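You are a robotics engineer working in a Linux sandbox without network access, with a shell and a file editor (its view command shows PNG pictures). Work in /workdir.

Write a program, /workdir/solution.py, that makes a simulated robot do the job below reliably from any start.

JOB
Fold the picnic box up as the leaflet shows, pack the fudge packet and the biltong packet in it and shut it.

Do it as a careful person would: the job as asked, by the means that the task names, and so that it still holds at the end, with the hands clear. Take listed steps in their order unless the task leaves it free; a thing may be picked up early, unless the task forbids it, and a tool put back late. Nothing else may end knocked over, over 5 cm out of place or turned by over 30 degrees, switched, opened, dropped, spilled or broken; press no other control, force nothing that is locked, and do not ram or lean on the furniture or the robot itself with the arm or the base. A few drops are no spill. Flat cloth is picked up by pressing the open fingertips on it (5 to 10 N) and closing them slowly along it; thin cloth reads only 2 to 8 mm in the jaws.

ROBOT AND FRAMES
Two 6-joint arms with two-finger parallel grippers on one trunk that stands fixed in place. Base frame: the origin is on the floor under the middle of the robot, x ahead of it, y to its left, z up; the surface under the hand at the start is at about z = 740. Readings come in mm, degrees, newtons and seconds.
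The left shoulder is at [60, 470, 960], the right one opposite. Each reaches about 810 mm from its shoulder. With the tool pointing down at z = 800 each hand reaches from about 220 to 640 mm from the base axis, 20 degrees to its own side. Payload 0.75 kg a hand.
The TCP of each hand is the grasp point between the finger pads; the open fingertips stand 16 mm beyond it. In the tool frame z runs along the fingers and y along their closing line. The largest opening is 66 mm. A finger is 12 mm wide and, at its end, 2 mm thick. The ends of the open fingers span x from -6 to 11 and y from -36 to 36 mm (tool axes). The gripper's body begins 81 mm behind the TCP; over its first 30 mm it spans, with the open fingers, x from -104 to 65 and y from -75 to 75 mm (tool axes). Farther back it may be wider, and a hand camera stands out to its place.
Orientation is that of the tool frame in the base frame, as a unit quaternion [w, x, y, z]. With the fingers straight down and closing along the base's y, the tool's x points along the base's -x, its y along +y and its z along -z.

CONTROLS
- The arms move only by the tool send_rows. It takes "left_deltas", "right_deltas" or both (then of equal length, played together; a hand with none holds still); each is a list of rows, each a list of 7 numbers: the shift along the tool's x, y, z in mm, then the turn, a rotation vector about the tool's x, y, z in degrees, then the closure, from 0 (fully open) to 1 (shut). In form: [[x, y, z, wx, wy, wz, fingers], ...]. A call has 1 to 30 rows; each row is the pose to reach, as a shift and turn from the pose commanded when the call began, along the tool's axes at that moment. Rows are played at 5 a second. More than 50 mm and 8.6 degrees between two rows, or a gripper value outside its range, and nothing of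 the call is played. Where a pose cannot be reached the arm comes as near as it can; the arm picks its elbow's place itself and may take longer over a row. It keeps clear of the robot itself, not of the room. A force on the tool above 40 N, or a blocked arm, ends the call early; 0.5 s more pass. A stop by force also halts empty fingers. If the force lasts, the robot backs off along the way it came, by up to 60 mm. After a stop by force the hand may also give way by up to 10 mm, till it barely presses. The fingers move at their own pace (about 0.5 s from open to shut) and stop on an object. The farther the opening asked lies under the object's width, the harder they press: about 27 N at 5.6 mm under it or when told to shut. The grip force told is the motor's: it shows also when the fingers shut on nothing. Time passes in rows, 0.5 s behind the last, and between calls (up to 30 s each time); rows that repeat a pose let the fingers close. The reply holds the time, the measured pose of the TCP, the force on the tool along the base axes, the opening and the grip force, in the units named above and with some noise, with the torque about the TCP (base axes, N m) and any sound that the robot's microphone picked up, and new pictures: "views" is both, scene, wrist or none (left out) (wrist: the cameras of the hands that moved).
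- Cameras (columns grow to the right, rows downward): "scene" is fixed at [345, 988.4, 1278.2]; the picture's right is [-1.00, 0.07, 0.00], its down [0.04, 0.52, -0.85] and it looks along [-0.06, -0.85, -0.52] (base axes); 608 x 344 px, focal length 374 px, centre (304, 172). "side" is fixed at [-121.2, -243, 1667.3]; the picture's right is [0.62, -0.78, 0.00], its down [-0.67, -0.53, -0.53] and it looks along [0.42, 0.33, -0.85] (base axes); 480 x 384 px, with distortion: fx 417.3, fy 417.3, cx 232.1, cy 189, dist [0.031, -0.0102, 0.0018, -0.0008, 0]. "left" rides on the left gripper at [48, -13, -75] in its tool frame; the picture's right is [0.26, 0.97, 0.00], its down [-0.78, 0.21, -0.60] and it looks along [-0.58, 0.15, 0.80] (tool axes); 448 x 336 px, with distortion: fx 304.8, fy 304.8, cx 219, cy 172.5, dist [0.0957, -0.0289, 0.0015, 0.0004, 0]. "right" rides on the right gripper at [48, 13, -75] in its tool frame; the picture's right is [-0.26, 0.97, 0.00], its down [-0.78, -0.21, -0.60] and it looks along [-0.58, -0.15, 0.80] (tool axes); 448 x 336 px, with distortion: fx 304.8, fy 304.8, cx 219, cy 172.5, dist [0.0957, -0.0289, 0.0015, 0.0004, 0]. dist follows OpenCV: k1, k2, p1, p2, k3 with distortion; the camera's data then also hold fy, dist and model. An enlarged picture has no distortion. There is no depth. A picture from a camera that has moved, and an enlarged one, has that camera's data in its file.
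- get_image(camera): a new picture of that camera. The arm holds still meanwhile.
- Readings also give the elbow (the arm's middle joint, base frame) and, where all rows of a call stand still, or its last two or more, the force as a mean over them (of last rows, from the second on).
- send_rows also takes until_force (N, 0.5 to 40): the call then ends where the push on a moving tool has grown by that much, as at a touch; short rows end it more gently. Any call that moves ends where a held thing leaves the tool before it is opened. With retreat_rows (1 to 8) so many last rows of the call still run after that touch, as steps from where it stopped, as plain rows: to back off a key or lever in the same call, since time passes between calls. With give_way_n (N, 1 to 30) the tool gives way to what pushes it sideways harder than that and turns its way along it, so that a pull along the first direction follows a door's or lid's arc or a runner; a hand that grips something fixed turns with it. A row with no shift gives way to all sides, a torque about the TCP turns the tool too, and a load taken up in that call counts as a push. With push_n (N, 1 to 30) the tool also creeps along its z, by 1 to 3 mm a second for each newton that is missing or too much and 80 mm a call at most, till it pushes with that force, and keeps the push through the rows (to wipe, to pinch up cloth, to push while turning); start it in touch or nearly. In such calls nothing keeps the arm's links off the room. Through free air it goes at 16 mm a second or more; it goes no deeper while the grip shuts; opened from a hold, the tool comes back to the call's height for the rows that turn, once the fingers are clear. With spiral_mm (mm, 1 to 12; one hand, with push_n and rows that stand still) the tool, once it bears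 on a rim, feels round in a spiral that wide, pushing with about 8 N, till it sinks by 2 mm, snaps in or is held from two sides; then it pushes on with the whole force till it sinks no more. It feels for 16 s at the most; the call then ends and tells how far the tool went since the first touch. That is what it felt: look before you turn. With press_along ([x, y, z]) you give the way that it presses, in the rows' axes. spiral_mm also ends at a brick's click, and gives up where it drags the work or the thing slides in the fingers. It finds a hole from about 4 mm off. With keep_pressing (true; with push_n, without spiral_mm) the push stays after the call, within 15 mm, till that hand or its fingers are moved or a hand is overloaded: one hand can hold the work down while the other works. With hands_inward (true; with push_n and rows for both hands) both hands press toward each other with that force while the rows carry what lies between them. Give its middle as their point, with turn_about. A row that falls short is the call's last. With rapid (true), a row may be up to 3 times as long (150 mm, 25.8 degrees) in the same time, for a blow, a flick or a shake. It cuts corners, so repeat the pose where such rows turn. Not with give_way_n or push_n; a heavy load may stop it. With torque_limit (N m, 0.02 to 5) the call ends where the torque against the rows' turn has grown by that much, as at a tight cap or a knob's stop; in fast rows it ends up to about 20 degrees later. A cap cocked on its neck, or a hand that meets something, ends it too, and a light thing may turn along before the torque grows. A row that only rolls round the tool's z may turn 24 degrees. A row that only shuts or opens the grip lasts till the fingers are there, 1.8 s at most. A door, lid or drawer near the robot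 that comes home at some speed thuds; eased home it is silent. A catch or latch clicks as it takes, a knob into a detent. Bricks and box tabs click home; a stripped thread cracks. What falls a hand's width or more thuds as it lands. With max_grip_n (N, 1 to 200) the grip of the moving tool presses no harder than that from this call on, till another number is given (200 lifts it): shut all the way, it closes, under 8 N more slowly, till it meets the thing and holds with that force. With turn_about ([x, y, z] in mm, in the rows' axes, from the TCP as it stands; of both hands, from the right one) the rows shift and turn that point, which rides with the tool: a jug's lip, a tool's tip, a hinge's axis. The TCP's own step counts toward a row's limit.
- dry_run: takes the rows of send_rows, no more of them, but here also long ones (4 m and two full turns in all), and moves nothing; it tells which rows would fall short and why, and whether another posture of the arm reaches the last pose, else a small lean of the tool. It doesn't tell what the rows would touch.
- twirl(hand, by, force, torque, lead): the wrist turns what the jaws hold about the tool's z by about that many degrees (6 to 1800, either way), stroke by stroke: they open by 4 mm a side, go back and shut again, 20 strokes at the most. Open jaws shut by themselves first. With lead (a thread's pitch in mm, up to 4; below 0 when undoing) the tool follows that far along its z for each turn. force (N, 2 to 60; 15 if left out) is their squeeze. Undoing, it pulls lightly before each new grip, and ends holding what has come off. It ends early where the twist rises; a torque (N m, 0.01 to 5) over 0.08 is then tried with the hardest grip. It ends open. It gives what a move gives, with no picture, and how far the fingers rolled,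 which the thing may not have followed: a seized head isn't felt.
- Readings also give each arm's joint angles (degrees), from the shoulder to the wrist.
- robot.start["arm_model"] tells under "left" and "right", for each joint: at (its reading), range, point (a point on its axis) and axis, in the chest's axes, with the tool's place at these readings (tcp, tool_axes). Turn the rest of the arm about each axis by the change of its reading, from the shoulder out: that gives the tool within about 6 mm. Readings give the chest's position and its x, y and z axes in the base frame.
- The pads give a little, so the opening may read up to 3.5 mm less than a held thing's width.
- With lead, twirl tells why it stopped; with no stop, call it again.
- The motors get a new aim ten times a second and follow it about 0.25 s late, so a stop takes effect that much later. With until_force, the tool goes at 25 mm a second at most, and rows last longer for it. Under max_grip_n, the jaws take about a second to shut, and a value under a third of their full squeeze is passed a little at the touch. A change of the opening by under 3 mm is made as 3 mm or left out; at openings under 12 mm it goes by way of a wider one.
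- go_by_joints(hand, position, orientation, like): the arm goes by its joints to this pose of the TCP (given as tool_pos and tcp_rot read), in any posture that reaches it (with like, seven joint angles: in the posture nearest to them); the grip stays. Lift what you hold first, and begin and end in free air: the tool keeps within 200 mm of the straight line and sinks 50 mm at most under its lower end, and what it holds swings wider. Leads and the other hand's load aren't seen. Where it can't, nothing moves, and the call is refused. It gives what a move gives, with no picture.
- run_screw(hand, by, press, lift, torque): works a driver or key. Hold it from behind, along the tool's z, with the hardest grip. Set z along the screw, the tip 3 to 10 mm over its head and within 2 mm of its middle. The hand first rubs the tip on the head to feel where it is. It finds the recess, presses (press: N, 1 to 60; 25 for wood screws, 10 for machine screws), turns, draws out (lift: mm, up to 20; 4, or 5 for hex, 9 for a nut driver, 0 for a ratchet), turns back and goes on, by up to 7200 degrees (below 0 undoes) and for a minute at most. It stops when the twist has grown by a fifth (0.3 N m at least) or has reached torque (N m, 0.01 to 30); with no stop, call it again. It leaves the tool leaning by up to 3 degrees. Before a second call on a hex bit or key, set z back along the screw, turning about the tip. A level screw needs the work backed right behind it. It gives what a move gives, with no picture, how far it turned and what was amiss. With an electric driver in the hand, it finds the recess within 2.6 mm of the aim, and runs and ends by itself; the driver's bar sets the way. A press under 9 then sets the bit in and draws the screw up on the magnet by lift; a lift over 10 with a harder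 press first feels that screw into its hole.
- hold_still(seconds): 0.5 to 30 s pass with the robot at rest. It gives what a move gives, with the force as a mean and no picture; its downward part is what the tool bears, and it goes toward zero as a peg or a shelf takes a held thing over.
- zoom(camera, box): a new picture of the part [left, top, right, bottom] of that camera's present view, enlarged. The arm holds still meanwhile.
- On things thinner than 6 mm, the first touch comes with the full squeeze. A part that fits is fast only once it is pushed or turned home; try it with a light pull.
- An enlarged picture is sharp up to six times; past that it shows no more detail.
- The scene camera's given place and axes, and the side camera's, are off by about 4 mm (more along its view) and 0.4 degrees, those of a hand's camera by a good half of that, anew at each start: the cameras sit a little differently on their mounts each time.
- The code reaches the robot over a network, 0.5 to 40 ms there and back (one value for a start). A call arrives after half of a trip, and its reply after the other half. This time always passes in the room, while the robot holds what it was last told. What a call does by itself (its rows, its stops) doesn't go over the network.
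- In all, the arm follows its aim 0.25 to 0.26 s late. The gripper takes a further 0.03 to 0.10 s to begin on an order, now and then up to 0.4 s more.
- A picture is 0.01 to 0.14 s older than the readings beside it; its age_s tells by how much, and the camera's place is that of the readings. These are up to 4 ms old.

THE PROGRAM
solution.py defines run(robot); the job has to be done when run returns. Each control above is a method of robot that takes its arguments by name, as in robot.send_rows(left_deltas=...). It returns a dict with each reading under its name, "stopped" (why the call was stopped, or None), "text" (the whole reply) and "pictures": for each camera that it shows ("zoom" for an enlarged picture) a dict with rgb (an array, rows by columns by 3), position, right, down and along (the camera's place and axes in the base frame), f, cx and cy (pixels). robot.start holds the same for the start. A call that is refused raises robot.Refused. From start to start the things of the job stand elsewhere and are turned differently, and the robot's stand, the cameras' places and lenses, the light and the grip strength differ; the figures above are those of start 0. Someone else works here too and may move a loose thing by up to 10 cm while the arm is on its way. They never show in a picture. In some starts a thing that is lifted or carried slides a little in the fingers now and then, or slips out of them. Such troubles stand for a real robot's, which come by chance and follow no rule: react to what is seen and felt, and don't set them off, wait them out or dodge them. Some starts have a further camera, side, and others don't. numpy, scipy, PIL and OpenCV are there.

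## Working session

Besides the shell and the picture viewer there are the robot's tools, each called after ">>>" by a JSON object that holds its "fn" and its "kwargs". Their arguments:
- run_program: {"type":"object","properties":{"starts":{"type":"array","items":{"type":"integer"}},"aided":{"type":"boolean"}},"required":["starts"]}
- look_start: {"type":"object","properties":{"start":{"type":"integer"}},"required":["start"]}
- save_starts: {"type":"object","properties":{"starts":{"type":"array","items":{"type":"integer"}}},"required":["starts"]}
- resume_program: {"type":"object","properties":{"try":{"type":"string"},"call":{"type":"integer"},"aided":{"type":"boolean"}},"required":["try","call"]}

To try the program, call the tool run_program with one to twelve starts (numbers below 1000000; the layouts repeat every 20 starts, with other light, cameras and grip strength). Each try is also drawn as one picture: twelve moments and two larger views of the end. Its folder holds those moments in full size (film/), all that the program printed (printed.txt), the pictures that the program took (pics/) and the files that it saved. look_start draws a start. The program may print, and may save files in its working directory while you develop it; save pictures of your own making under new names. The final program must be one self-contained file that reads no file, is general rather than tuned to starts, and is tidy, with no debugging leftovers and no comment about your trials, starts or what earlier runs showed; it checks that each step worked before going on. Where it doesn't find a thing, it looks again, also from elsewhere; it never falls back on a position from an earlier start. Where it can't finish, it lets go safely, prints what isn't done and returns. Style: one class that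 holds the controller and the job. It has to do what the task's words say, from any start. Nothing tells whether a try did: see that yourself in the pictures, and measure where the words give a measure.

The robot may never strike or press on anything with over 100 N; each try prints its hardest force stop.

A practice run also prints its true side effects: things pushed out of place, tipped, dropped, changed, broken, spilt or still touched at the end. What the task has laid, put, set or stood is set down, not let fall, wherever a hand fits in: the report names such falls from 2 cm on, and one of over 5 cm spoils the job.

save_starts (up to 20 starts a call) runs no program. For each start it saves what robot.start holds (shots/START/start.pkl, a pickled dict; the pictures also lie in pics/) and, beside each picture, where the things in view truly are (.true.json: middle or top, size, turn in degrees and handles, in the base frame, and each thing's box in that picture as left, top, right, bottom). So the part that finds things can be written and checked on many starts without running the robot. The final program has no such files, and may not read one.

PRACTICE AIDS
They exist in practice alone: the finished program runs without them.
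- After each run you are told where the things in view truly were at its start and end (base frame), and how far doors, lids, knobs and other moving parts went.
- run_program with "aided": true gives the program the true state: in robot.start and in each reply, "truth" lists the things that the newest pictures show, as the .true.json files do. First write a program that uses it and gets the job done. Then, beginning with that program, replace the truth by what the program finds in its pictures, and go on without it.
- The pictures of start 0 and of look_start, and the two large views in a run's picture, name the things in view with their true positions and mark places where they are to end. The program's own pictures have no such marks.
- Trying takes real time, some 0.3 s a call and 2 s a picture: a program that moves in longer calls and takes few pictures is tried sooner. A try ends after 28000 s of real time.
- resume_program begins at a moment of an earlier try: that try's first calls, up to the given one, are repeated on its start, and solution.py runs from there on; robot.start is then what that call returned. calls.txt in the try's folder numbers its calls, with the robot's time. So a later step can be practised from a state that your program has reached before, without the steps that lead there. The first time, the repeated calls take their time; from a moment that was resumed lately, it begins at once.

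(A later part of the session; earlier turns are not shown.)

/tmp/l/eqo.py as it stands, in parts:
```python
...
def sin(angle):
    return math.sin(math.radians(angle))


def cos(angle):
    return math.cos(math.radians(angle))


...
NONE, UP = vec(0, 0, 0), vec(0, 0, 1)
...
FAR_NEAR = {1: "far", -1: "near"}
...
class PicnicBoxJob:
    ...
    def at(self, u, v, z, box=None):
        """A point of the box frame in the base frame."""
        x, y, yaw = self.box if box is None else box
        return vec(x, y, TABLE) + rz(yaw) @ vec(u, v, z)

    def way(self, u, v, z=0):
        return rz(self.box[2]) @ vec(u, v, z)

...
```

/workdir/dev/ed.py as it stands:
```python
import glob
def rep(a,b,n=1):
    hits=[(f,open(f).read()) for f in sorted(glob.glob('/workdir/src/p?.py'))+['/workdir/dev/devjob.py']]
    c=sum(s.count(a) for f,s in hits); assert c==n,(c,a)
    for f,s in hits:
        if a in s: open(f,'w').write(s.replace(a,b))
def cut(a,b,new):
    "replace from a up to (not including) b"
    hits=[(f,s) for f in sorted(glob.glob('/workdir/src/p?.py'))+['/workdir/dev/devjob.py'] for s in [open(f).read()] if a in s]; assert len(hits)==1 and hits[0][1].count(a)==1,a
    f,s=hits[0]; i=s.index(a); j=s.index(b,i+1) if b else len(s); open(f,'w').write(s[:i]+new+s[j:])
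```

```bash
cd /workdir && python3 - <<'E'
import ast,collections,re
s=open('solution.py').read(); t=ast.parse(s)
# unused top-level names, methods, locals
words=collections.Counter(re.findall(r'[A-Za-z_]\w*',s))
for n in ast.walk(t):
    if isinstance(n,(ast.FunctionDef,)) and words[n.name]<2: print('unused def',n.name)
    if isinstance(n,ast.Name) and isinstance(n.ctx,ast.Store) and words[n.id]<2: print('unused',n.id)
for f in ast.walk(t):
    if isinstance(f,ast.FunctionDef):
        st={n.id for n in ast.walk(f) if isinstance(n,ast.Name) and isinstance(n.ctx,ast.Store)}|{a.arg for a in f.args.args}
        ld={n.id for n in ast.walk(f) if isinstance(n,ast.Name) and isinstance(n.ctx,ast.Load)}
        u=st-ld-{'_','self'}
        if u: print(f.name,u)
# undefined names
import symtable,builtins
top={n.id for b in t.body if not isinstance(b,(ast.ClassDef,ast.FunctionDef)) for n in ast.walk(b) if isinstance(n,ast.Name) and isinstance(n.ctx,ast.Store)}|{b.name for b in t.body if isinstance(b,(ast.ClassDef,ast.FunctionDef))}|{a.asname or a.name for b in t.body if isinstance(b,(ast.Import,ast.ImportFrom)) for a in b.names}
def walk(st):
    for y in st.get_symbols():
        if y.is_global() and y.get_name() not in top and not hasattr(builtins,y.get_name()): print('undefined',st.get_name(),y.get_name())
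    for c in st.get_children(): walk(c)
walk(symtable.symtable(s,'s','exec'))
meth={f.name for c in t.body if isinstance(c,ast.ClassDef) for f in c.body if isinstance(f,ast.FunctionDef)}
attrs={n.attr for n in ast.walk(t) if isinstance(n,ast.Attribute) and isinstance(n.value,ast.Name) and n.value.id=='self' and isinstance(n.ctx,ast.Store)}
for n in ast.walk(t):
    if isinstance(n,ast.Attribute) and isinstance(n.value,ast.Name) and n.value.id=='self' and n.attr not in meth|attrs: print('attr?',n.attr,n.lineno)
print(max(map(len,s.splitlines())), 'dbg' in s, 'note' in s, 'open(' in s)
E
grep -n "= lambda" solution.py
```

```text
unused def __init__
120 False False False
1055:        pressing = lambda angle: UP * cos(angle) - outward * sin(angle)
1119:        at = lambda u, v, z: self.at(u * k, v * end, z)
```

```bash
cd /workdir && python3 - <<'E'
import sys; sys.path.insert(0,'/workdir/dev')
from ed import rep
rep('''        pressing = lambda angle: UP * cos(angle) - outward * sin(angle)
''','')
rep('''        outward, finger, rest = self.way(k, 0), -k * arm.side, self.folds[name]
''','''        def pressing(angle):
            return UP * cos(angle) - outward * sin(angle)

        outward, finger, rest = self.way(k, 0), -k * arm.side, self.folds[name]
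''')
rep('''        at = lambda u, v, z: self.at(u * k, v * end, z)
''','')
rep('''        name = f"{FAR_NEAR[k]} {'back' if end > 0 else 'front'} ear"
''','''        def at(u, v, z):
            return self.at(u * k, v * end, z)

        name = f"{FAR_NEAR[k]} {'back' if end > 0 else 'front'} ear"
''')
E
f(){ sed -E 's/real=[0-9]+//; s/^[0-9]+s real//' $1; }; diff <(f /tmp/l/eqo.txt) <(f /tmp/l/eqn.txt) | head
P="Dev.steps=lambda self,o=PicnicBoxJob.steps: [(s[0],s[1],(lambda: True) if 'near wing' in s[0] and 'near wing' in self.creased else s[2],*s[3:]) if 0 else ((s[0],s[1],lambda: 'near wing' in self.creased,*s[3:]) if 'near wing' in s[0] else s) for s in o(self)[self.done:]]"
(dev/l2_old eqo '5' OVERRIDE=False "$P" > /tmp/eqo.out 2>&1 & dev/l2 eqn '5' OVERRIDE=False "$P" > /tmp/eqn.out 2>&1; wait); cat /tmp/eqo.out /tmp/eqn.out | tail; diff <(f /tmp/l/eqo.txt) <(f /tmp/l/eqn.txt) | head; grep -E "STEP|GAVE|END" /tmp/l/eqn.txt | tail -8 | cut -c1-200
```

```text
The box is folded, packed and shut.
The box is folded, packed and shut.
[375] t=636 real=131 STEP fold the far wing | fs:89 ns:89 fbe:87 nbe:87 ffe:90 nfe:90 fw:89 wt:90 iw:90 bw:18 l:7 fl:67 [0.7 2.0 -0.5]
[423] t=730 real=146 STEP fold the near wing | fs:89 ns:89 fbe:87 nbe:87 ffe:90 nfe:90 fw:89 wt:90 iw:90 bw:13 l:2 fwg:96 fl:67 [-0.0 -0.8 0.1]
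[462] t=794 real=164 STEP lift the lid off the table | fs:89 ns:89 fbe:79 nbe:87 ffe:90 nfe:90 fw:89 wt:90 iw:90 bw:14 l:3 fwg:96 nwg:86 fl:67 [-0.8 -1.1 -0.1]
[462] t=794 real=164 STEP pack the biltong packet | fs:89 ns:89 fbe:79 nbe:87 ffe:90 nfe:90 fw:89 wt:90 iw:90 bw:14 l:3 fwg:96 nwg:86 fl:67 [-0.8 -1.1 -0.1]
[498] t=850 real=172 STEP pack the fudge packet | fs:89 ns:89 fbe:79 nbe:87 ffe:90 nfe:90 fw:89 wt:90 iw:90 bw:14 l:3 fwg:96 nwg:86 fl:67 [0.0 8.5 -0.6]
[524] t=889 real=179 STEP shut the lid | fs:89 ns:89 fbe:79 nbe:87 ffe:90 nfe:90 fw:89 wt:90 iw:90 bw:14 l:3 fwg:96 nwg:86 fl:67 [0.6 5.2 -0.8]
END t=940 real=194
END fs:90 ns:90 fbe:89 nbe:89 ffe:90 nfe:90 fw:89 wt:90 iw:90 bw:89 l:93 fwg:96 nwg:88 fl:87 [35.7 -13.4 13.8] [-40.9 -8.8 13.8]
```

```bash
cd /workdir && dev/build final && cp -r src keep/src_060 && cp solution.py keep/solution_060.py && md5sum solution.py
```

```text
1619 lines
ee2db3f08729f544f23f35ad01e3d090  solution.py
```

>>> {"fn": "run_program", "kwargs": {"starts": [1000,1001,1002,1003,1004,1005,1006,1007,1008,1009,1010,1011]}}

```text
start 1000: the program ran to its end; ended at 1027 s after 553 calls; force stops 0; side effects: none; picture: runs/060_start1000/film.png
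truly, at the start (base frame, mm): picnic box middle [320.0, 197.0, 741.0], turned -6.0 degrees; fudge packet middle [229.0, -144.0, 751.0], turned -96.0 degrees; picnic box inside top [321.0, 199.0, 743.0], turned -6.0 degrees; biltong packet middle [352.0, -195.0, 751.0], turned 99.0 degrees; picnic box right side middle [433.0, 185.0, 741.0], turned to 0.0 degrees (shut 90.0, open 0.0); picnic box leaflet middle [574.0, 311.0, 873.0], turned -90.0 degrees; picnic box back wall middle [334.0, 315.0, 741.0], turned to -0.0 degrees (shut 90.0, open 0.0); picnic box right back ear middle [446.0, 301.0, 741.0], turned to 0.0 degrees (shut 90.0, open 0.0); picnic box front wall middle [307.0, 80.0, 741.0], turned to -0.0 degrees (shut 90.0, open 0.0); picnic box right front ear middle [420.0, 68.0, 741.0], turned to -0.0 degrees (shut 90.0, open 0.0); picnic box left side middle [208.0, 210.0, 741.0], turned to 0.0 degrees (shut 90.0, open 0.0); picnic box wall top middle [304.0, 50.0, 741.0], turned to -0.0 degrees (shut 90.0, open 0.0); picnic box inner wall middle [301.0, 21.0, 741.0], turned to 0.0 degrees (shut 90.0, open 0.0); picnic box left back ear middle [221.0, 327.0, 741.0], turned to 0.0 degrees (shut 90.0, open 0.0); picnic box left front ear middle [195.0, 93.0, 741.0], turned to -0.0 degrees (shut 90.0, open 0.0); picnic box lid middle [346.0, 427.0, 741.0], turned to 0.0 degrees (shut 90.0, open 0.0)
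truly, at the end (base frame, mm): picnic box middle [373.0, -54.0, 741.0], turned -1.0 degrees; fudge packet middle [341.0, -54.0, 754.0], turned -92.0 degrees; picnic box inside top [373.0, -52.0, 743.0], turned -1.0 degrees; biltong packet middle [405.0, -55.0, 754.0], turned -91.0 degrees; picnic box wall top middle [372.0, -142.0, 795.0], turned to 81.5 degrees (shut 90.0, open 0.0); picnic box back wall middle [375.0, 38.0, 768.0], turned to 88.9 degrees (shut 90.0, open 0.0); picnic box front wall middle [372.0, -146.0, 768.0], turned to 89.5 degrees (shut 90.0, open 0.0); picnic box lid middle [373.0, -48.0, 793.0], turned to 92.2 degrees (shut 90.0, open 0.0); picnic box inner wall middle [372.0, -138.0, 769.0], turned to 97.7 degrees (shut 90.0, open 0.0); picnic box left back ear middle [317.0, 30.0, 768.0], turned to 100.6 degrees (shut 90.0, open 0.0); picnic box lid flap middle [372.0, -134.0, 769.0], turned to 87.9 degrees (shut 90.0, open 0.0); picnic box right front ear middle [429.0, -143.0, 768.0], turned to 89.6 degrees (shut 90.0, open 0.0); picnic box left front ear middle [315.0, -141.0, 768.0], turned to 89.6 degrees (shut 90.0, open 0.0); picnic box left lid wing middle [292.0, -49.0, 772.0], turned to 93.4 degrees (shut 90.0, open 0.0); picnic box right lid wing middle [453.0, -52.0, 772.0], turned to 95.7 degrees (shut 90.0, open 0.0); picnic box left side middle [287.0, -52.0, 768.0], turned to 90.1 degrees (shut 90.0, open 0.0)
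truly, parts that move: picnic box right side turns from 90 (shut) to 0 (open) degrees: 0 at the start, 0 to 161.5 on the way, 90.1 at the end; picnic box back wall turns from 90 (shut) to 0 (open) degrees: -0 at the start, -0.1 to 90.8 on the way, 88.9 at the end; picnic box right back ear turns from 90 (shut) to 0 (open) degrees: 0 at the start, -78.9 to 172 on the way, 100.5 at the end; picnic box front wall turns from 90 (shut) to 0 (open) degrees: -0 at the start, -0 to 90.6 on the way, 89.5 at the end; picnic box right front ear turns from 90 (shut) to 0 (open) degrees: -0 at the start, -78.9 to 172 on the way, 89.6 at the end; picnic box left side turns from 90 (shut) to 0 (open) degrees: 0 at the start, 0 to 161.3 on the way, 90.1 at the end; picnic box wall top turns from 90 (shut) to 0 (open) degrees: -0 at the start, -0.8 to 97.6 on the way, 81.5 at the end; picnic box inner wall turns from 90 (shut) to 0 (open) degrees: 0 at the start, -1.1 to 110.3 on the way, 97.7 at the end
The box is folded, packed and shut.

start 1001: the program ran to its end; ended at 1135 s after 609 calls; force stops 0; side effects: none; picture: runs/060_start1001/film.png
truly, at the start (base frame, mm): picnic box middle [281.0, 186.0, 741.0], turned 19.0 degrees; fudge packet middle [292.0, -224.0, 751.0], turned 102.0 degrees; picnic box inside top [281.0, 187.0, 743.0], turned 19.0 degrees; biltong packet middle [397.0, -139.0, 751.0], turned -61.0 degrees; soap mould leaflet middle [576.0, -126.0, 873.0], turned 90.0 degrees; picnic box inner wall middle [338.0, 17.0, 741.0], turned to -0.0 degrees (shut 90.0, open 0.0); picnic box front wall middle [319.0, 74.0, 741.0], turned to -0.0 degrees (shut 90.0, open 0.0); picnic box right side middle [389.0, 222.0, 741.0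], turned to -0.0 degrees (shut 90.0, open 0.0); picnic box wall top middle [328.0, 45.0, 741.0], turned to -0.0 degrees (shut 90.0, open 0.0); picnic box right front ear middle [426.0, 110.0, 741.0], turned to -0.0 degrees (shut 90.0, open 0.0); picnic box left side middle [174.0, 150.0, 741.0], turned to 0.0 degrees (shut 90.0, open 0.0); picnic box left front ear middle [211.0, 38.0, 741.0], turned to -0.0 degrees (shut 90.0, open 0.0); picnic box back wall middle [244.0, 298.0, 741.0], turned to -0.0 degrees (shut 90.0, open 0.0); picnic box right back ear middle [351.0, 333.0, 741.0], turned to 0.0 degrees (shut 90.0, open 0.0); picnic box leaflet middle [574.0, 311.0, 873.0], turned -90.0 degrees; picnic box left back ear middle [137.0, 261.0, 741.0], turned to 0.0 degrees (shut 90.0, open 0.0)
truly, at the end (base frame, mm): picnic box middle [373.0, -50.0, 741.0], turned 0.0 degrees; fudge packet middle [341.0, -47.0, 754.0], turned 90.0 degrees; picnic box inside top [373.0, -48.0, 743.0], turned 0.0 degrees; biltong packet middle [406.0, -47.0, 754.0], turned 90.0 degrees; picnic box wall top middle [373.0, -138.0, 795.0], turned to 81.5 degrees (shut 90.0, open 0.0); picnic box back wall middle [374.0, 43.0, 768.0], turned to 87.8 degrees (shut 90.0, open 0.0); picnic box lid flap middle [373.0, -130.0, 773.0], turned to 87.8 degrees (shut 90.0, open 0.0); picnic box front wall middle [373.0, -142.0, 768.0], turned to 89.5 degrees (shut 90.0, open 0.0); picnic box lid middle [373.0, -43.0, 795.0], turned to 92.0 degrees (shut 90.0, open 0.0); picnic box inner wall middle [373.0, -135.0, 769.0], turned to 97.7 degrees (shut 90.0, open 0.0); picnic box right back ear middle [430.0, 37.0, 768.0], turned to 92.0 degrees (shut 90.0, open 0.0); picnic box right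 front ear middle [430.0, -139.0, 768.0], turned to 89.6 degrees (shut 90.0, open 0.0); picnic box left front ear middle [316.0, -138.0, 767.0], turned to 89.6 degrees (shut 90.0, open 0.0); picnic box right lid wing middle [454.0, -47.0, 774.0], turned to 93.9 degrees (shut 90.0, open 0.0); picnic box left lid wing middle [293.0, -46.0, 774.0], turned to 93.5 degrees (shut 90.0, open 0.0); picnic box right side middle [460.0, -50.0, 768.0], turned to 90.5 degrees (shut 90.0, open 0.0)
truly, parts that move: picnic box inner wall turns from 90 (shut) to 0 (open) degrees: -0 at the start, -1.1 to 109.7 on the way, 97.7 at the end; picnic box front wall turns from 90 (shut) to 0 (open) degrees: -0 at the start, -0 to 90.9 on the way, 89.5 at the end; picnic box right side turns from 90 (shut) to 0 (open) degrees: -0 at the start, -0 to 161.4 on the way, 90.5 at the end; picnic box wall top turns from 90 (shut) to 0 (open) degrees: -0 at the start, -0 to 97.9 on the way, 81.5 at the end; picnic box right front ear turns from 90 (shut) to 0 (open) degrees: -0 at the start, -78.9 to 172 on the way, 89.6 at the end; picnic box left side turns from 90 (shut) to 0 (open) degrees: 0 at the start, 0 to 161.2 on the way, 91.3 at the end; picnic box left front ear turns from 90 (shut) to 0 (open) degrees: -0 at the start, -78.9 to 172 on the way, 89.6 at the end; picnic box back wall turns from 90 (shut) to 0 (open) degrees: -0 at the start, -0 to 90.6 on the way, 87.8 at the end
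The box is folded, packed and shut.

start 1002: the program ran to its end; ended at 1000 s after 528 calls; force stops 0; side effects: none; picture: runs/060_start1002/film.png
truly, at the start (base frame, mm): picnic box middle [382.0, 243.0, 741.0], turned 18.0 degrees; fudge packet middle [344.0, -33.0, 751.0], turned -106.0 degrees; picnic box inside top [382.0, 245.0, 743.0], turned 18.0 degrees; biltong packet middle [508.0, -43.0, 751.0], turned -108.0 degrees; picnic box left front ear middle [310.0, 97.0, 741.0], turned to -0.0 degrees (shut 90.0, open 0.0); picnic box inner wall middle [436.0, 74.0, 741.0], turned to -0.0 degrees (shut 90.0, open 0.0); picnic box wall top middle [427.0, 102.0, 741.0], turned to -0.0 degrees (shut 90.0, open 0.0); picnic box front wall middle [418.0, 130.0, 741.0], turned to -0.0 degrees (shut 90.0, open 0.0); picnic box left side middle [275.0, 209.0, 741.0], turned to 0.0 degrees (shut 90.0, open 0.0); picnic box right front ear middle [526.0, 165.0, 741.0], turned to -0.0 degrees (shut 90.0, open 0.0); picnic box back wall middle [347.0, 356.0, 741.0], turned to -0.0 degrees (shut 90.0, open 0.0); picnic box left back ear middle [239.0, 321.0, 741.0], turned to 0.0 degrees (shut 90.0, open 0.0); picnic box right side middle [490.0, 277.0, 741.0], turned to -0.0 degrees (shut 90.0, open 0.0); soap mould leaflet middle [676.0, -26.0, 873.0], turned 90.0 degrees; picnic box right back ear middle [455.0, 389.0, 741.0], turned to 0.0 degrees (shut 90.0, open 0.0); picnic box lid middle [313.0, 463.0, 741.0], turned to 0.0 degrees (shut 90.0, open 0.0)
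truly, at the end (base frame, mm): picnic box middle [371.0, -49.0, 741.0], turned 0.0 degrees; fudge packet middle [336.0, -47.0, 754.0], turned -90.0 degrees; picnic box inside top [371.0, -48.0, 743.0], turned 0.0 degrees; biltong packet middle [403.0, -50.0, 754.0], turned -89.0 degrees; picnic box wall top middle [371.0, -138.0, 795.0], turned to 81.6 degrees (shut 90.0, open 0.0); picnic box back wall middle [371.0, 43.0, 768.0], turned to 88.7 degrees (shut 90.0, open 0.0); picnic box front wall middle [371.0, -141.0, 768.0], turned to 89.5 degrees (shut 90.0, open 0.0); picnic box lid middle [371.0, -43.0, 793.0], turned to 92.5 degrees (shut 90.0, open 0.0); picnic box right back ear middle [428.0, 34.0, 767.0], turned to 99.2 degrees (shut 90.0, open 0.0); picnic box left back ear middle [313.0, 34.0, 768.0], turned to 98.8 degrees (shut 90.0, open 0.0); picnic box inner wall middle [371.0, -134.0, 769.0], turned to 97.6 degrees (shut 90.0, open 0.0); picnic box lid flap middle [371.0, -130.0, 769.0], turned to 87.5 degrees (shut 90.0, open 0.0); picnic box left front ear middle [314.0, -138.0, 768.0], turned to 89.6 degrees (shut 90.0, open 0.0); picnic box right front ear middle [428.0, -138.0, 767.0], turned to 89.6 degrees (shut 90.0, open 0.0); picnic box right lid wing middle [451.0, -46.0, 772.0], turned to 93.9 degrees (shut 90.0, open 0.0); picnic box left lid wing middle [290.0, -47.0, 772.0], turned to 92.5 degrees (shut 90.0, open 0.0)
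truly, parts that move: picnic box left front ear turns from 90 (shut) to 0 (open) degrees: -0 at the start, -78.9 to 172 on the way, 89.6 at the end; picnic box inner wall turns from 90 (shut) to 0 (open) degrees: -0 at the start, -0.5 to 108.6 on the way, 97.6 at the end; picnic box wall top turns from 90 (shut) to 0 (open) degrees: -0 at the start, -0.6 to 98.1 on the way, 81.6 at the end; picnic box front wall turns from 90 (shut) to 0 (open) degrees: -0 at the start, -0 to 90.8 on the way, 89.5 at the end; picnic box left side turns from 90 (shut) to 0 (open) degrees: 0 at the start, 0 to 161.3 on the way, 90.3 at the end; picnic box right front ear turns from 90 (shut) to 0 (open) degrees: -0 at the start, -78.9 to 172 on the way, 89.6 at the end; picnic box back wall turns from 90 (shut) to 0 (open) degrees: -0 at the start, -0 to 90.8 on the way, 88.7 at the end; picnic box left back ear turns from 90 (shut) to 0 (open) degrees: 0 at the start, -78.9 to 172 on the way, 98.8 at the end
The box is folded, packed and shut.

start 1003: the program ran to its end; ended at 950 s after 501 calls; force stops 0; side effects: none; picture: runs/060_start1003/film.png
truly, at the start (base frame, mm): picnic box middle [364.0, 154.0, 741.0], turned 9.0 degrees; fudge packet middle [314.0, -134.0, 751.0], turned -92.0 degrees; picnic box inside top [364.0, 156.0, 743.0], turned 9.0 degrees; biltong packet middle [428.0, -137.0, 751.0], turned -129.0 degrees; picnic box left side middle [252.0, 137.0, 741.0], turned to 0.0 degrees (shut 90.0, open 0.0); picnic box inner wall middle [391.0, -21.0, 741.0], turned to -0.0 degrees (shut 90.0, open 0.0); picnic box wall top middle [387.0, 8.0, 741.0], turned to -0.0 degrees (shut 90.0, open 0.0); picnic box back wall middle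 [346.0, 271.0, 741.0], turned to -0.0 degrees (shut 90.0, open 0.0); picnic box left back ear middle [234.0, 253.0, 741.0], turned to 0.0 degrees (shut 90.0, open 0.0); picnic box left front ear middle [270.0, 21.0, 741.0], turned to -0.0 degrees (shut 90.0, open 0.0); picnic box front wall middle [382.0, 37.0, 741.0], turned to -0.0 degrees (shut 90.0, open 0.0); picnic box right side middle [476.0, 172.0, 741.0], turned to 0.0 degrees (shut 90.0, open 0.0); picnic box right back ear middle [458.0, 288.0, 741.0], turned to 0.0 degrees (shut 90.0, open 0.0); soap mould leaflet middle [626.0, -76.0, 873.0], turned 90.0 degrees; picnic box lid middle [329.0, 383.0, 741.0], turned to 0.0 degrees (shut 90.0, open 0.0); picnic box right front ear middle [494.0, 55.0, 741.0], turned to -0.0 degrees (shut 90.0, open 0.0)
truly, at the end (base frame, mm): picnic box middle [369.0, -51.0, 741.0], turned 0.0 degrees; fudge packet middle [334.0, -51.0, 754.0], turned -90.0 degrees; picnic box inside top [369.0, -50.0, 743.0], turned 0.0 degrees; biltong packet middle [401.0, -50.0, 754.0], turned -90.0 degrees; picnic box wall top middle [369.0, -140.0, 795.0], turned to 81.9 degrees (shut 90.0, open 0.0); picnic box back wall middle [369.0, 41.0, 768.0], turned to 87.8 degrees (shut 90.0, open 0.0); picnic box lid middle [369.0, -44.0, 793.0], turned to 93.1 degrees (shut 90.0, open 0.0); picnic box right back ear middle [426.0, 36.0, 768.0], turned to 91.3 degrees (shut 90.0, open 0.0); picnic box front wall middle [369.0, -143.0, 768.0], turned to 89.5 degrees (shut 90.0, open 0.0); picnic box left back ear middle [312.0, 36.0, 768.0], turned to 91.4 degrees (shut 90.0, open 0.0); picnic box inner wall middle [369.0, -136.0, 769.0], turned to 97.2 degrees (shut 90.0, open 0.0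); picnic box lid flap middle [369.0, -132.0, 770.0], turned to 86.8 degrees (shut 90.0, open 0.0); picnic box right front ear middle [426.0, -140.0, 768.0], turned to 89.6 degrees (shut 90.0, open 0.0); picnic box left front ear middle [312.0, -140.0, 768.0], turned to 89.6 degrees (shut 90.0, open 0.0); picnic box right lid wing middle [450.0, -48.0, 772.0], turned to 94.1 degrees (shut 90.0, open 0.0); picnic box left lid wing middle [289.0, -47.0, 772.0], turned to 95.3 degrees (shut 90.0, open 0.0)
truly, parts that move: picnic box left side turns from 90 (shut) to 0 (open) degrees: 0 at the start, 0 to 161.4 on the way, 90.2 at the end; picnic box inner wall turns from 90 (shut) to 0 (open) degrees: -0 at the start, -1.1 to 109.4 on the way, 97.2 at the end; picnic box wall top turns from 90 (shut) to 0 (open) degrees: -0 at the start, -1.2 to 97.5 on the way, 81.9 at the end; picnic box back wall turns from 90 (shut) to 0 (open) degrees: -0 at the start, -0 to 90.5 on the way, 87.8 at the end; picnic box left back ear turns from 90 (shut) to 0 (open) degrees: 0 at the start, -78.9 to 172 on the way, 91.4 at the end; picnic box left front ear turns from 90 (shut) to 0 (open) degrees: -0 at the start, -78.9 to 172 on the way, 89.6 at the end; picnic box front wall turns from 90 (shut) to 0 (open) degrees: -0 at the start, -0 to 90.6 on the way, 89.5 at the end; picnic box right side turns from 90 (shut) to 0 (open) degrees: 0 at the start, 0 to 161.5 on the way, 90.1 at the end
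The box is folded, packed and shut.

start 1004: the program ran to its end; ended at 930 s after 485 calls; force stops 0; side effects: none; picture: runs/060_start1004/film.png
truly, at the start (base frame, mm): picnic box middle [372.0, 127.0, 741.0], turned -5.0 degrees; fudge packet middle [306.0, -151.0, 751.0], turned -95.0 degrees; picnic box inside top [372.0, 129.0, 743.0], turned -5.0 degrees; biltong packet middle [425.0, -211.0, 751.0], turned 67.0 degrees; picnic box left side middle [259.0, 137.0, 741.0], turned to 0.0 degrees (shut 90.0, open 0.0); picnic box front wall middle [361.0, 9.0, 741.0], turned to -0.0 degrees (shut 90.0, open 0.0); picnic box inner wall middle [356.0, -50.0, 741.0], turned to -0.0 degrees (shut 90.0, open 0.0); picnic box back wall middle [383.0, 245.0, 741.0], turned to -0.0 degrees (shut 90.0, open 0.0); picnic box left front ear middle [249.0, 20.0, 741.0], turned to -0.0 degrees (shut 90.0, open 0.0); picnic box left back ear middle [270.0, 254.0, 741.0], turned to 0.0 degrees (shut 90.0, open 0.0); picnic box wall top middle [359.0, -21.0, 741.0], turned to -0.0 degrees (shut 90.0, open 0.0); picnic box right side middle [485.0, 117.0, 741.0], turned to 0.0 degrees (shut 90.0, open 0.0); picnic box right front ear middle [474.0, 0.0, 741.0], turned to -0.0 degrees (shut 90.0, open 0.0); picnic box right back ear middle [495.0, 234.0, 741.0], turned to 0.0 degrees (shut 90.0, open 0.0); picnic box lid middle [393.0, 357.0, 741.0], turned to 0.0 degrees (shut 90.0, open 0.0); picnic box left lid wing middle [291.0, 370.0, 741.0], turned to 0.0 degrees (shut 90.0, open 0.0)
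truly, at the end (base frame, mm): picnic box middle [365.0, -46.0, 741.0], turned 1.0 degrees; fudge packet middle [330.0, -45.0, 754.0], turned -89.0 degrees; picnic box inside top [365.0, -44.0, 743.0], turned 1.0 degrees; biltong packet middle [397.0, -46.0, 754.0], turned 90.0 degrees; picnic box wall top middle [366.0, -134.0, 795.0], turned to 81.9 degrees (shut 90.0, open 0.0); picnic box back wall middle [365.0, 47.0, 768.0], turned to 87.8 degrees (shut 90.0, open 0.0); picnic box lid middle [365.0, -39.0, 794.0], turned to 92.6 degrees (shut 90.0, open 0.0); picnic box left back ear middle [308.0, 41.0, 768.0], turned to 91.3 degrees (shut 90.0, open 0.0); picnic box right back ear middle [422.0, 42.0, 768.0], turned to 91.3 degrees (shut 90.0, open 0.0); picnic box front wall middle [366.0, -137.0, 768.0], turned to 89.5 degrees (shut 90.0, open 0.0); picnic box lid flap middle [366.0, -126.0, 771.0], turned to 87.2 degrees (shut 90.0, open 0.0); picnic box inner wall middle [366.0, -130.0, 769.0], turned to 97.3 degrees (shut 90.0, open 0.0); picnic box left front ear middle [309.0, -135.0, 768.0], turned to 89.6 degrees (shut 90.0, open 0.0); picnic box right front ear middle [423.0, -134.0, 768.0], turned to 89.6 degrees (shut 90.0, open 0.0); picnic box left lid wing middle [285.0, -43.0, 773.0], turned to 94.3 degrees (shut 90.0, open 0.0); picnic box right lid wing middle [445.0, -41.0, 773.0], turned to 97.6 degrees (shut 90.0, open 0.0)
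truly, parts that move: picnic box left side turns from 90 (shut) to 0 (open) degrees: 0 at the start, 0 to 161 on the way, 90.3 at the end; picnic box front wall turns from 90 (shut) to 0 (open) degrees: -0 at the start, -0 to 90.6 on the way, 89.5 at the end; picnic box inner wall turns from 90 (shut) to 0 (open) degrees: -0 at the start, -1.6 to 109.4 on the way, 97.3 at the end; picnic box back wall turns from 90 (shut) to 0 (open) degrees: -0 at the start, -0 to 90.5 on the way, 87.8 at the end; picnic box left front ear turns from 90 (shut) to 0 (open) degrees: -0 at the start, -78.6 to 172 on the way, 89.6 at the end; picnic box left back ear turns from 90 (shut) to 0 (open) degrees: 0 at the start, -78.5 to 172 on the way, 91.3 at the end; picnic box wall top turns from 90 (shut) to 0 (open) degrees: -0 at the start, -1.7 to 98.2 on the way, 81.9 at the end; picnic box right side turns from 90 (shut) to 0 (open) degrees: 0 at the start, 0 to 161.4 on the way, 90.4 at the end
The box is folded, packed and shut.

start 1005: the program ran to its end; ended at 1002 s after 536 calls; force stops 0; side effects: none; picture: runs/060_start1005/film.png
truly, at the start (base frame, mm): picnic box middle [385.0, 211.0, 741.0], turned -1.0 degrees; fudge packet middle [255.0, -66.0, 751.0], turned -107.0 degrees; picnic box inside top [385.0, 213.0, 743.0], turned -1.0 degrees; biltong packet middle [418.0, -69.0, 751.0], turned 179.0 degrees; picnic box back wall middle [388.0, 329.0, 741.0], turned to -0.0 degrees (shut 90.0, open 0.0); picnic box left back ear middle [275.0, 331.0, 741.0], turned to 0.0 degrees (shut 90.0, open 0.0); picnic box left side middle [272.0, 214.0, 741.0], turned to 0.0 degrees (shut 90.0, open 0.0); picnic box right back ear middle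 [501.0, 326.0, 741.0], turned to 0.0 degrees (shut 90.0, open 0.0); picnic box right side middle [498.0, 208.0, 741.0], turned to 0.0 degrees (shut 90.0, open 0.0); picnic box lid middle [391.0, 442.0, 741.0], turned to 0.0 degrees (shut 90.0, open 0.0); picnic box front wall middle [382.0, 93.0, 741.0], turned to -0.0 degrees (shut 90.0, open 0.0); picnic box left lid wing middle [288.0, 448.0, 741.0], turned to 0.0 degrees (shut 90.0, open 0.0); picnic box left front ear middle [269.0, 96.0, 741.0], turned to -0.0 degrees (shut 90.0, open 0.0); picnic box wall top middle [382.0, 63.0, 741.0], turned to -0.0 degrees (shut 90.0, open 0.0); picnic box right lid wing middle [494.0, 443.0, 741.0], turned to 0.0 degrees (shut 90.0, open 0.0); picnic box right front ear middle [495.0, 91.0, 741.0], turned to -0.0 degrees (shut 90.0, open 0.0)
truly, at the end (base frame, mm): picnic box middle [370.0, -47.0, 741.0], turned 0.0 degrees; fudge packet middle [338.0, -48.0, 754.0], turned -90.0 degrees; picnic box inside top [370.0, -45.0, 743.0], turned 0.0 degrees; biltong packet middle [403.0, -49.0, 754.0], turned -89.0 degrees; picnic box wall top middle [371.0, -135.0, 795.0], turned to 80.3 degrees (shut 90.0, open 0.0); picnic box back wall middle [370.0, 46.0, 768.0], turned to 88.6 degrees (shut 90.0, open 0.0); picnic box front wall middle [371.0, -139.0, 768.0], turned to 89.6 degrees (shut 90.0, open 0.0); picnic box lid middle [370.0, -41.0, 793.0], turned to 92.2 degrees (shut 90.0, open 0.0); picnic box inner wall middle [371.0, -131.0, 770.0], turned to 98.9 degrees (shut 90.0, open 0.0); picnic box right back ear middle [427.0, 40.0, 768.0], turned to 92.9 degrees (shut 90.0, open 0.0); picnic box lid flap middle [371.0, -127.0, 770.0], turned to 87.8 degrees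 (shut 90.0, open 0.0); picnic box left back ear middle [313.0, 36.0, 767.0], turned to 99.6 degrees (shut 90.0, open 0.0); picnic box left front ear middle [315.0, -136.0, 767.0], turned to 89.6 degrees (shut 90.0, open 0.0); picnic box left lid wing middle [290.0, -44.0, 773.0], turned to 93.3 degrees (shut 90.0, open 0.0); picnic box right lid wing middle [450.0, -43.0, 773.0], turned to 95.8 degrees (shut 90.0, open 0.0); picnic box left side middle [285.0, -47.0, 768.0], turned to 91.3 degrees (shut 90.0, open 0.0)
truly, parts that move: picnic box back wall turns from 90 (shut) to 0 (open) degrees: -0 at the start, -0 to 90.6 on the way, 88.6 at the end; picnic box left back ear turns from 90 (shut) to 0 (open) degrees: 0 at the start, -78.9 to 172 on the way, 99.6 at the end; picnic box left side turns from 90 (shut) to 0 (open) degrees: 0 at the start, 0 to 161.3 on the way, 91.3 at the end; picnic box right back ear turns from 90 (shut) to 0 (open) degrees: 0 at the start, -78.4 to 172 on the way, 92.9 at the end; picnic box right side turns from 90 (shut) to 0 (open) degrees: 0 at the start, 0 to 161 on the way, 90.2 at the end; picnic box lid turns from 90 (shut) to 0 (open) degrees: 0 at the start, -0.1 to 92.2 on the way, 92.2 at the end; picnic box front wall turns from 90 (shut) to 0 (open) degrees: -0 at the start, -0 to 90.8 on the way, 89.6 at the end; picnic box left lid wing turns from 90 (shut) to 0 (open) degrees: 0 at the start, 0 to 161.7 on the way, 93.3 at the end
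The box is folded, packed and shut.

start 1006: the program ran to its end; ended at 930 s after 484 calls; force stops 0; side effects: none; picture: runs/060_start1006/film.png
truly, at the start (base frame, mm): picnic box middle [373.0, 155.0, 741.0], turned -4.0 degrees; fudge packet middle [315.0, -164.0, 751.0], turned -99.0 degrees; picnic box inside top [373.0, 157.0, 743.0], turned -4.0 degrees; biltong packet middle [429.0, -187.0, 751.0], turned 46.0 degrees; picnic box inner wall middle [360.0, -22.0, 741.0], turned to -0.0 degrees (shut 90.0, open 0.0); picnic box back wall middle [382.0, 273.0, 741.0], turned to -0.0 degrees (shut 90.0, open 0.0); picnic box wall top middle [362.0, 7.0, 741.0], turned to -0.0 degrees (shut 90.0, open 0.0); picnic box left side middle [260.0, 163.0, 741.0], turned to 0.0 degrees (shut 90.0, open 0.0); picnic box left back ear middle [269.0, 281.0, 741.0], turned to 0.0 degrees (shut 90.0, open 0.0); picnic box right side middle [486.0, 147.0, 741.0], turned to 0.0 degrees (shut 90.0, open 0.0); picnic box front wall middle [364.0, 37.0, 741.0], turned to -0.0 degrees (shut 90.0, open 0.0); picnic box right back ear middle [494.0, 264.0, 741.0], turned to 0.0 degrees (shut 90.0, open 0.0); picnic box right front ear middle [477.0, 30.0, 741.0], turned to -0.0 degrees (shut 90.0, open 0.0); picnic box lid middle [390.0, 386.0, 741.0], turned to 0.0 degrees (shut 90.0, open 0.0); picnic box left front ear middle [252.0, 46.0, 741.0], turned to -0.0 degrees (shut 90.0, open 0.0); soap mould leaflet middle [676.0, -126.0, 873.0], turned 90.0 degrees
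truly, at the end (base frame, mm): picnic box middle [368.0, -49.0, 741.0], turned 0.0 degrees; fudge packet middle [333.0, -47.0, 754.0], turned -90.0 degrees; picnic box inside top [368.0, -47.0, 743.0], turned 0.0 degrees; biltong packet middle [398.0, -46.0, 754.0], turned 89.0 degrees; picnic box wall top middle [367.0, -137.0, 795.0], turned to 81.1 degrees (shut 90.0, open 0.0); picnic box back wall middle [368.0, 44.0, 768.0], turned to 88.7 degrees (shut 90.0, open 0.0); picnic box lid middle [368.0, -42.0, 793.0], turned to 92.1 degrees (shut 90.0, open 0.0); picnic box left back ear middle [311.0, 39.0, 768.0], turned to 92.7 degrees (shut 90.0, open 0.0); picnic box right back ear middle [425.0, 35.0, 768.0], turned to 99.1 degrees (shut 90.0, open 0.0); picnic box front wall middle [367.0, -140.0, 768.0], turned to 89.5 degrees (shut 90.0, open 0.0); picnic box inner wall middle [367.0, -133.0, 769.0], turned to 98.0 degrees (shut 90.0, open 0.0); picnic box lid flap middle [367.0, -129.0, 770.0], turned to 87.8 degrees (shut 90.0, open 0.0); picnic box right front ear middle [424.0, -137.0, 768.0], turned to 89.6 degrees (shut 90.0, open 0.0); picnic box left front ear middle [310.0, -137.0, 768.0], turned to 89.6 degrees (shut 90.0, open 0.0); picnic box left lid wing middle [289.0, -45.0, 773.0], turned to 98.0 degrees (shut 90.0, open 0.0); picnic box right lid wing middle [448.0, -46.0, 773.0], turned to 95.7 degrees (shut 90.0, open 0.0)
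truly, parts that move: picnic box inner wall turns from 90 (shut) to 0 (open) degrees: -0 at the start, -0 to 110.1 on the way, 98 at the end; picnic box back wall turns from 90 (shut) to 0 (open) degrees: -0 at the start, -0 to 90.6 on the way, 88.7 at the end; picnic box wall top turns from 90 (shut) to 0 (open) degrees: -0 at the start, -0 to 98 on the way, 81.1 at the end; picnic box left side turns from 90 (shut) to 0 (open) degrees: 0 at the start, 0 to 161.3 on the way, 90.4 at the end; picnic box left back ear turns from 90 (shut) to 0 (open) degrees: 0 at the start, -78.9 to 172 on the way, 92.7 at the end; picnic box right side turns from 90 (shut) to 0 (open) degrees: 0 at the start, 0 to 161.4 on the way, 90.4 at the end; picnic box front wall turns from 90 (shut) to 0 (open) degrees: -0 at the start, -0 to 90.6 on the way, 89.5 at the end; picnic box right back ear turns from 90 (shut) to 0 (open) degrees: 0 at the start, -78.9 to 172 on the way, 99.1 at the end
The box is folded, packed and shut.

start 1007: the program ran to its end; ended at 946 s after 488 calls; force stops 0; side effects: none; picture: runs/060_start1007/film.png
truly, at the start (base frame, mm): picnic box middle [311.0, 183.0, 741.0], turned 21.0 degrees; fudge packet middle [271.0, -107.0, 751.0], turned 130.0 degrees; picnic box inside top [311.0, 184.0, 743.0], turned 21.0 degrees; biltong packet middle [422.0, -117.0, 751.0], turned -23.0 degrees; picnic box inner wall middle [374.0, 17.0, 741.0], turned to -0.0 degrees (shut 90.0, open 0.0); picnic box right side middle [417.0, 223.0, 741.0], turned to -0.0 degrees (shut 90.0, open 0.0); picnic box back wall middle [270.0, 294.0, 741.0], turned to -0.0 degrees (shut 90.0, open 0.0); picnic box right back ear middle [376.0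, 333.0, 741.0], turned to 0.0 degrees (shut 90.0, open 0.0); picnic box wall top middle [364.0, 44.0, 741.0], turned to -0.0 degrees (shut 90.0, open 0.0); picnic box left front ear middle [247.0, 33.0, 741.0], turned to -0.0 degrees (shut 90.0, open 0.0); picnic box front wall middle [353.0, 72.0, 741.0], turned to -0.0 degrees (shut 90.0, open 0.0); picnic box right front ear middle [459.0, 113.0, 741.0], turned to -0.0 degrees (shut 90.0, open 0.0); picnic box left side middle [205.0, 143.0, 741.0], turned to 0.0 degrees (shut 90.0, open 0.0); picnic box left back ear middle [164.0, 253.0, 741.0], turned to 0.0 degrees (shut 90.0, open 0.0); picnic box lid middle [230.0, 399.0, 741.0], turned to -0.0 degrees (shut 90.0, open 0.0); picnic box right lid wing middle [325.0, 439.0, 741.0], turned to 0.0 degrees (shut 90.0, open 0.0)
truly, at the end (base frame, mm): picnic box middle [363.0, -53.0, 741.0], turned 0.0 degrees; fudge packet middle [328.0, -51.0, 754.0], turned -91.0 degrees; picnic box inside top [363.0, -52.0, 743.0], turned 0.0 degrees; biltong packet middle [396.0, -51.0, 754.0], turned 90.0 degrees; picnic box wall top middle [363.0, -142.0, 795.0], turned to 81.3 degrees (shut 90.0, open 0.0); picnic box back wall middle [363.0, 39.0, 768.0], turned to 88.5 degrees (shut 90.0, open 0.0); picnic box front wall middle [363.0, -145.0, 768.0], turned to 89.5 degrees (shut 90.0, open 0.0); picnic box lid middle [363.0, -47.0, 793.0], turned to 92.3 degrees (shut 90.0, open 0.0); picnic box inner wall middle [363.0, -138.0, 769.0], turned to 97.9 degrees (shut 90.0, open 0.0); picnic box lid flap middle [363.0, -134.0, 770.0], turned to 87.7 degrees (shut 90.0, open 0.0); picnic box right back ear middle [420.0, 30.0, 767.0], turned to 98.9 degrees (shut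 90.0, open 0.0); picnic box left front ear middle [306.0, -142.0, 768.0], turned to 89.6 degrees (shut 90.0, open 0.0); picnic box right front ear middle [419.0, -142.0, 767.0], turned to 89.6 degrees (shut 90.0, open 0.0); picnic box left lid wing middle [283.0, -50.0, 773.0], turned to 95.2 degrees (shut 90.0, open 0.0); picnic box right lid wing middle [443.0, -51.0, 773.0], turned to 96.0 degrees (shut 90.0, open 0.0); picnic box left side middle [277.0, -53.0, 768.0], turned to 90.2 degrees (shut 90.0, open 0.0)
truly, parts that move: picnic box inner wall turns from 90 (shut) to 0 (open) degrees: -0 at the start, -1.3 to 110.3 on the way, 97.9 at the end; picnic box right side turns from 90 (shut) to 0 (open) degrees: -0 at the start, -0 to 161.3 on the way, 91.2 at the end; picnic box back wall turns from 90 (shut) to 0 (open) degrees: -0 at the start, -0 to 90.7 on the way, 88.5 at the end; picnic box right back ear turns from 90 (shut) to 0 (open) degrees: 0 at the start, -78.9 to 172 on the way, 98.9 at the end; picnic box wall top turns from 90 (shut) to 0 (open) degrees: -0 at the start, -1.4 to 97.4 on the way, 81.3 at the end; picnic box left front ear turns from 90 (shut) to 0 (open) degrees: -0 at the start, -78.9 to 172 on the way, 89.6 at the end; picnic box front wall turns from 90 (shut) to 0 (open) degrees: -0 at the start, -0 to 90.8 on the way, 89.5 at the end; picnic box right front ear turns from 90 (shut) to 0 (open) degrees: -0 at the start, -78.9 to 172 on the way, 89.6 at the end
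The box is folded, packed and shut.

start 1008: the program ran to its end; ended at 976 s after 524 calls; force stops 0; side effects: none; picture: runs/060_start1008/film.png
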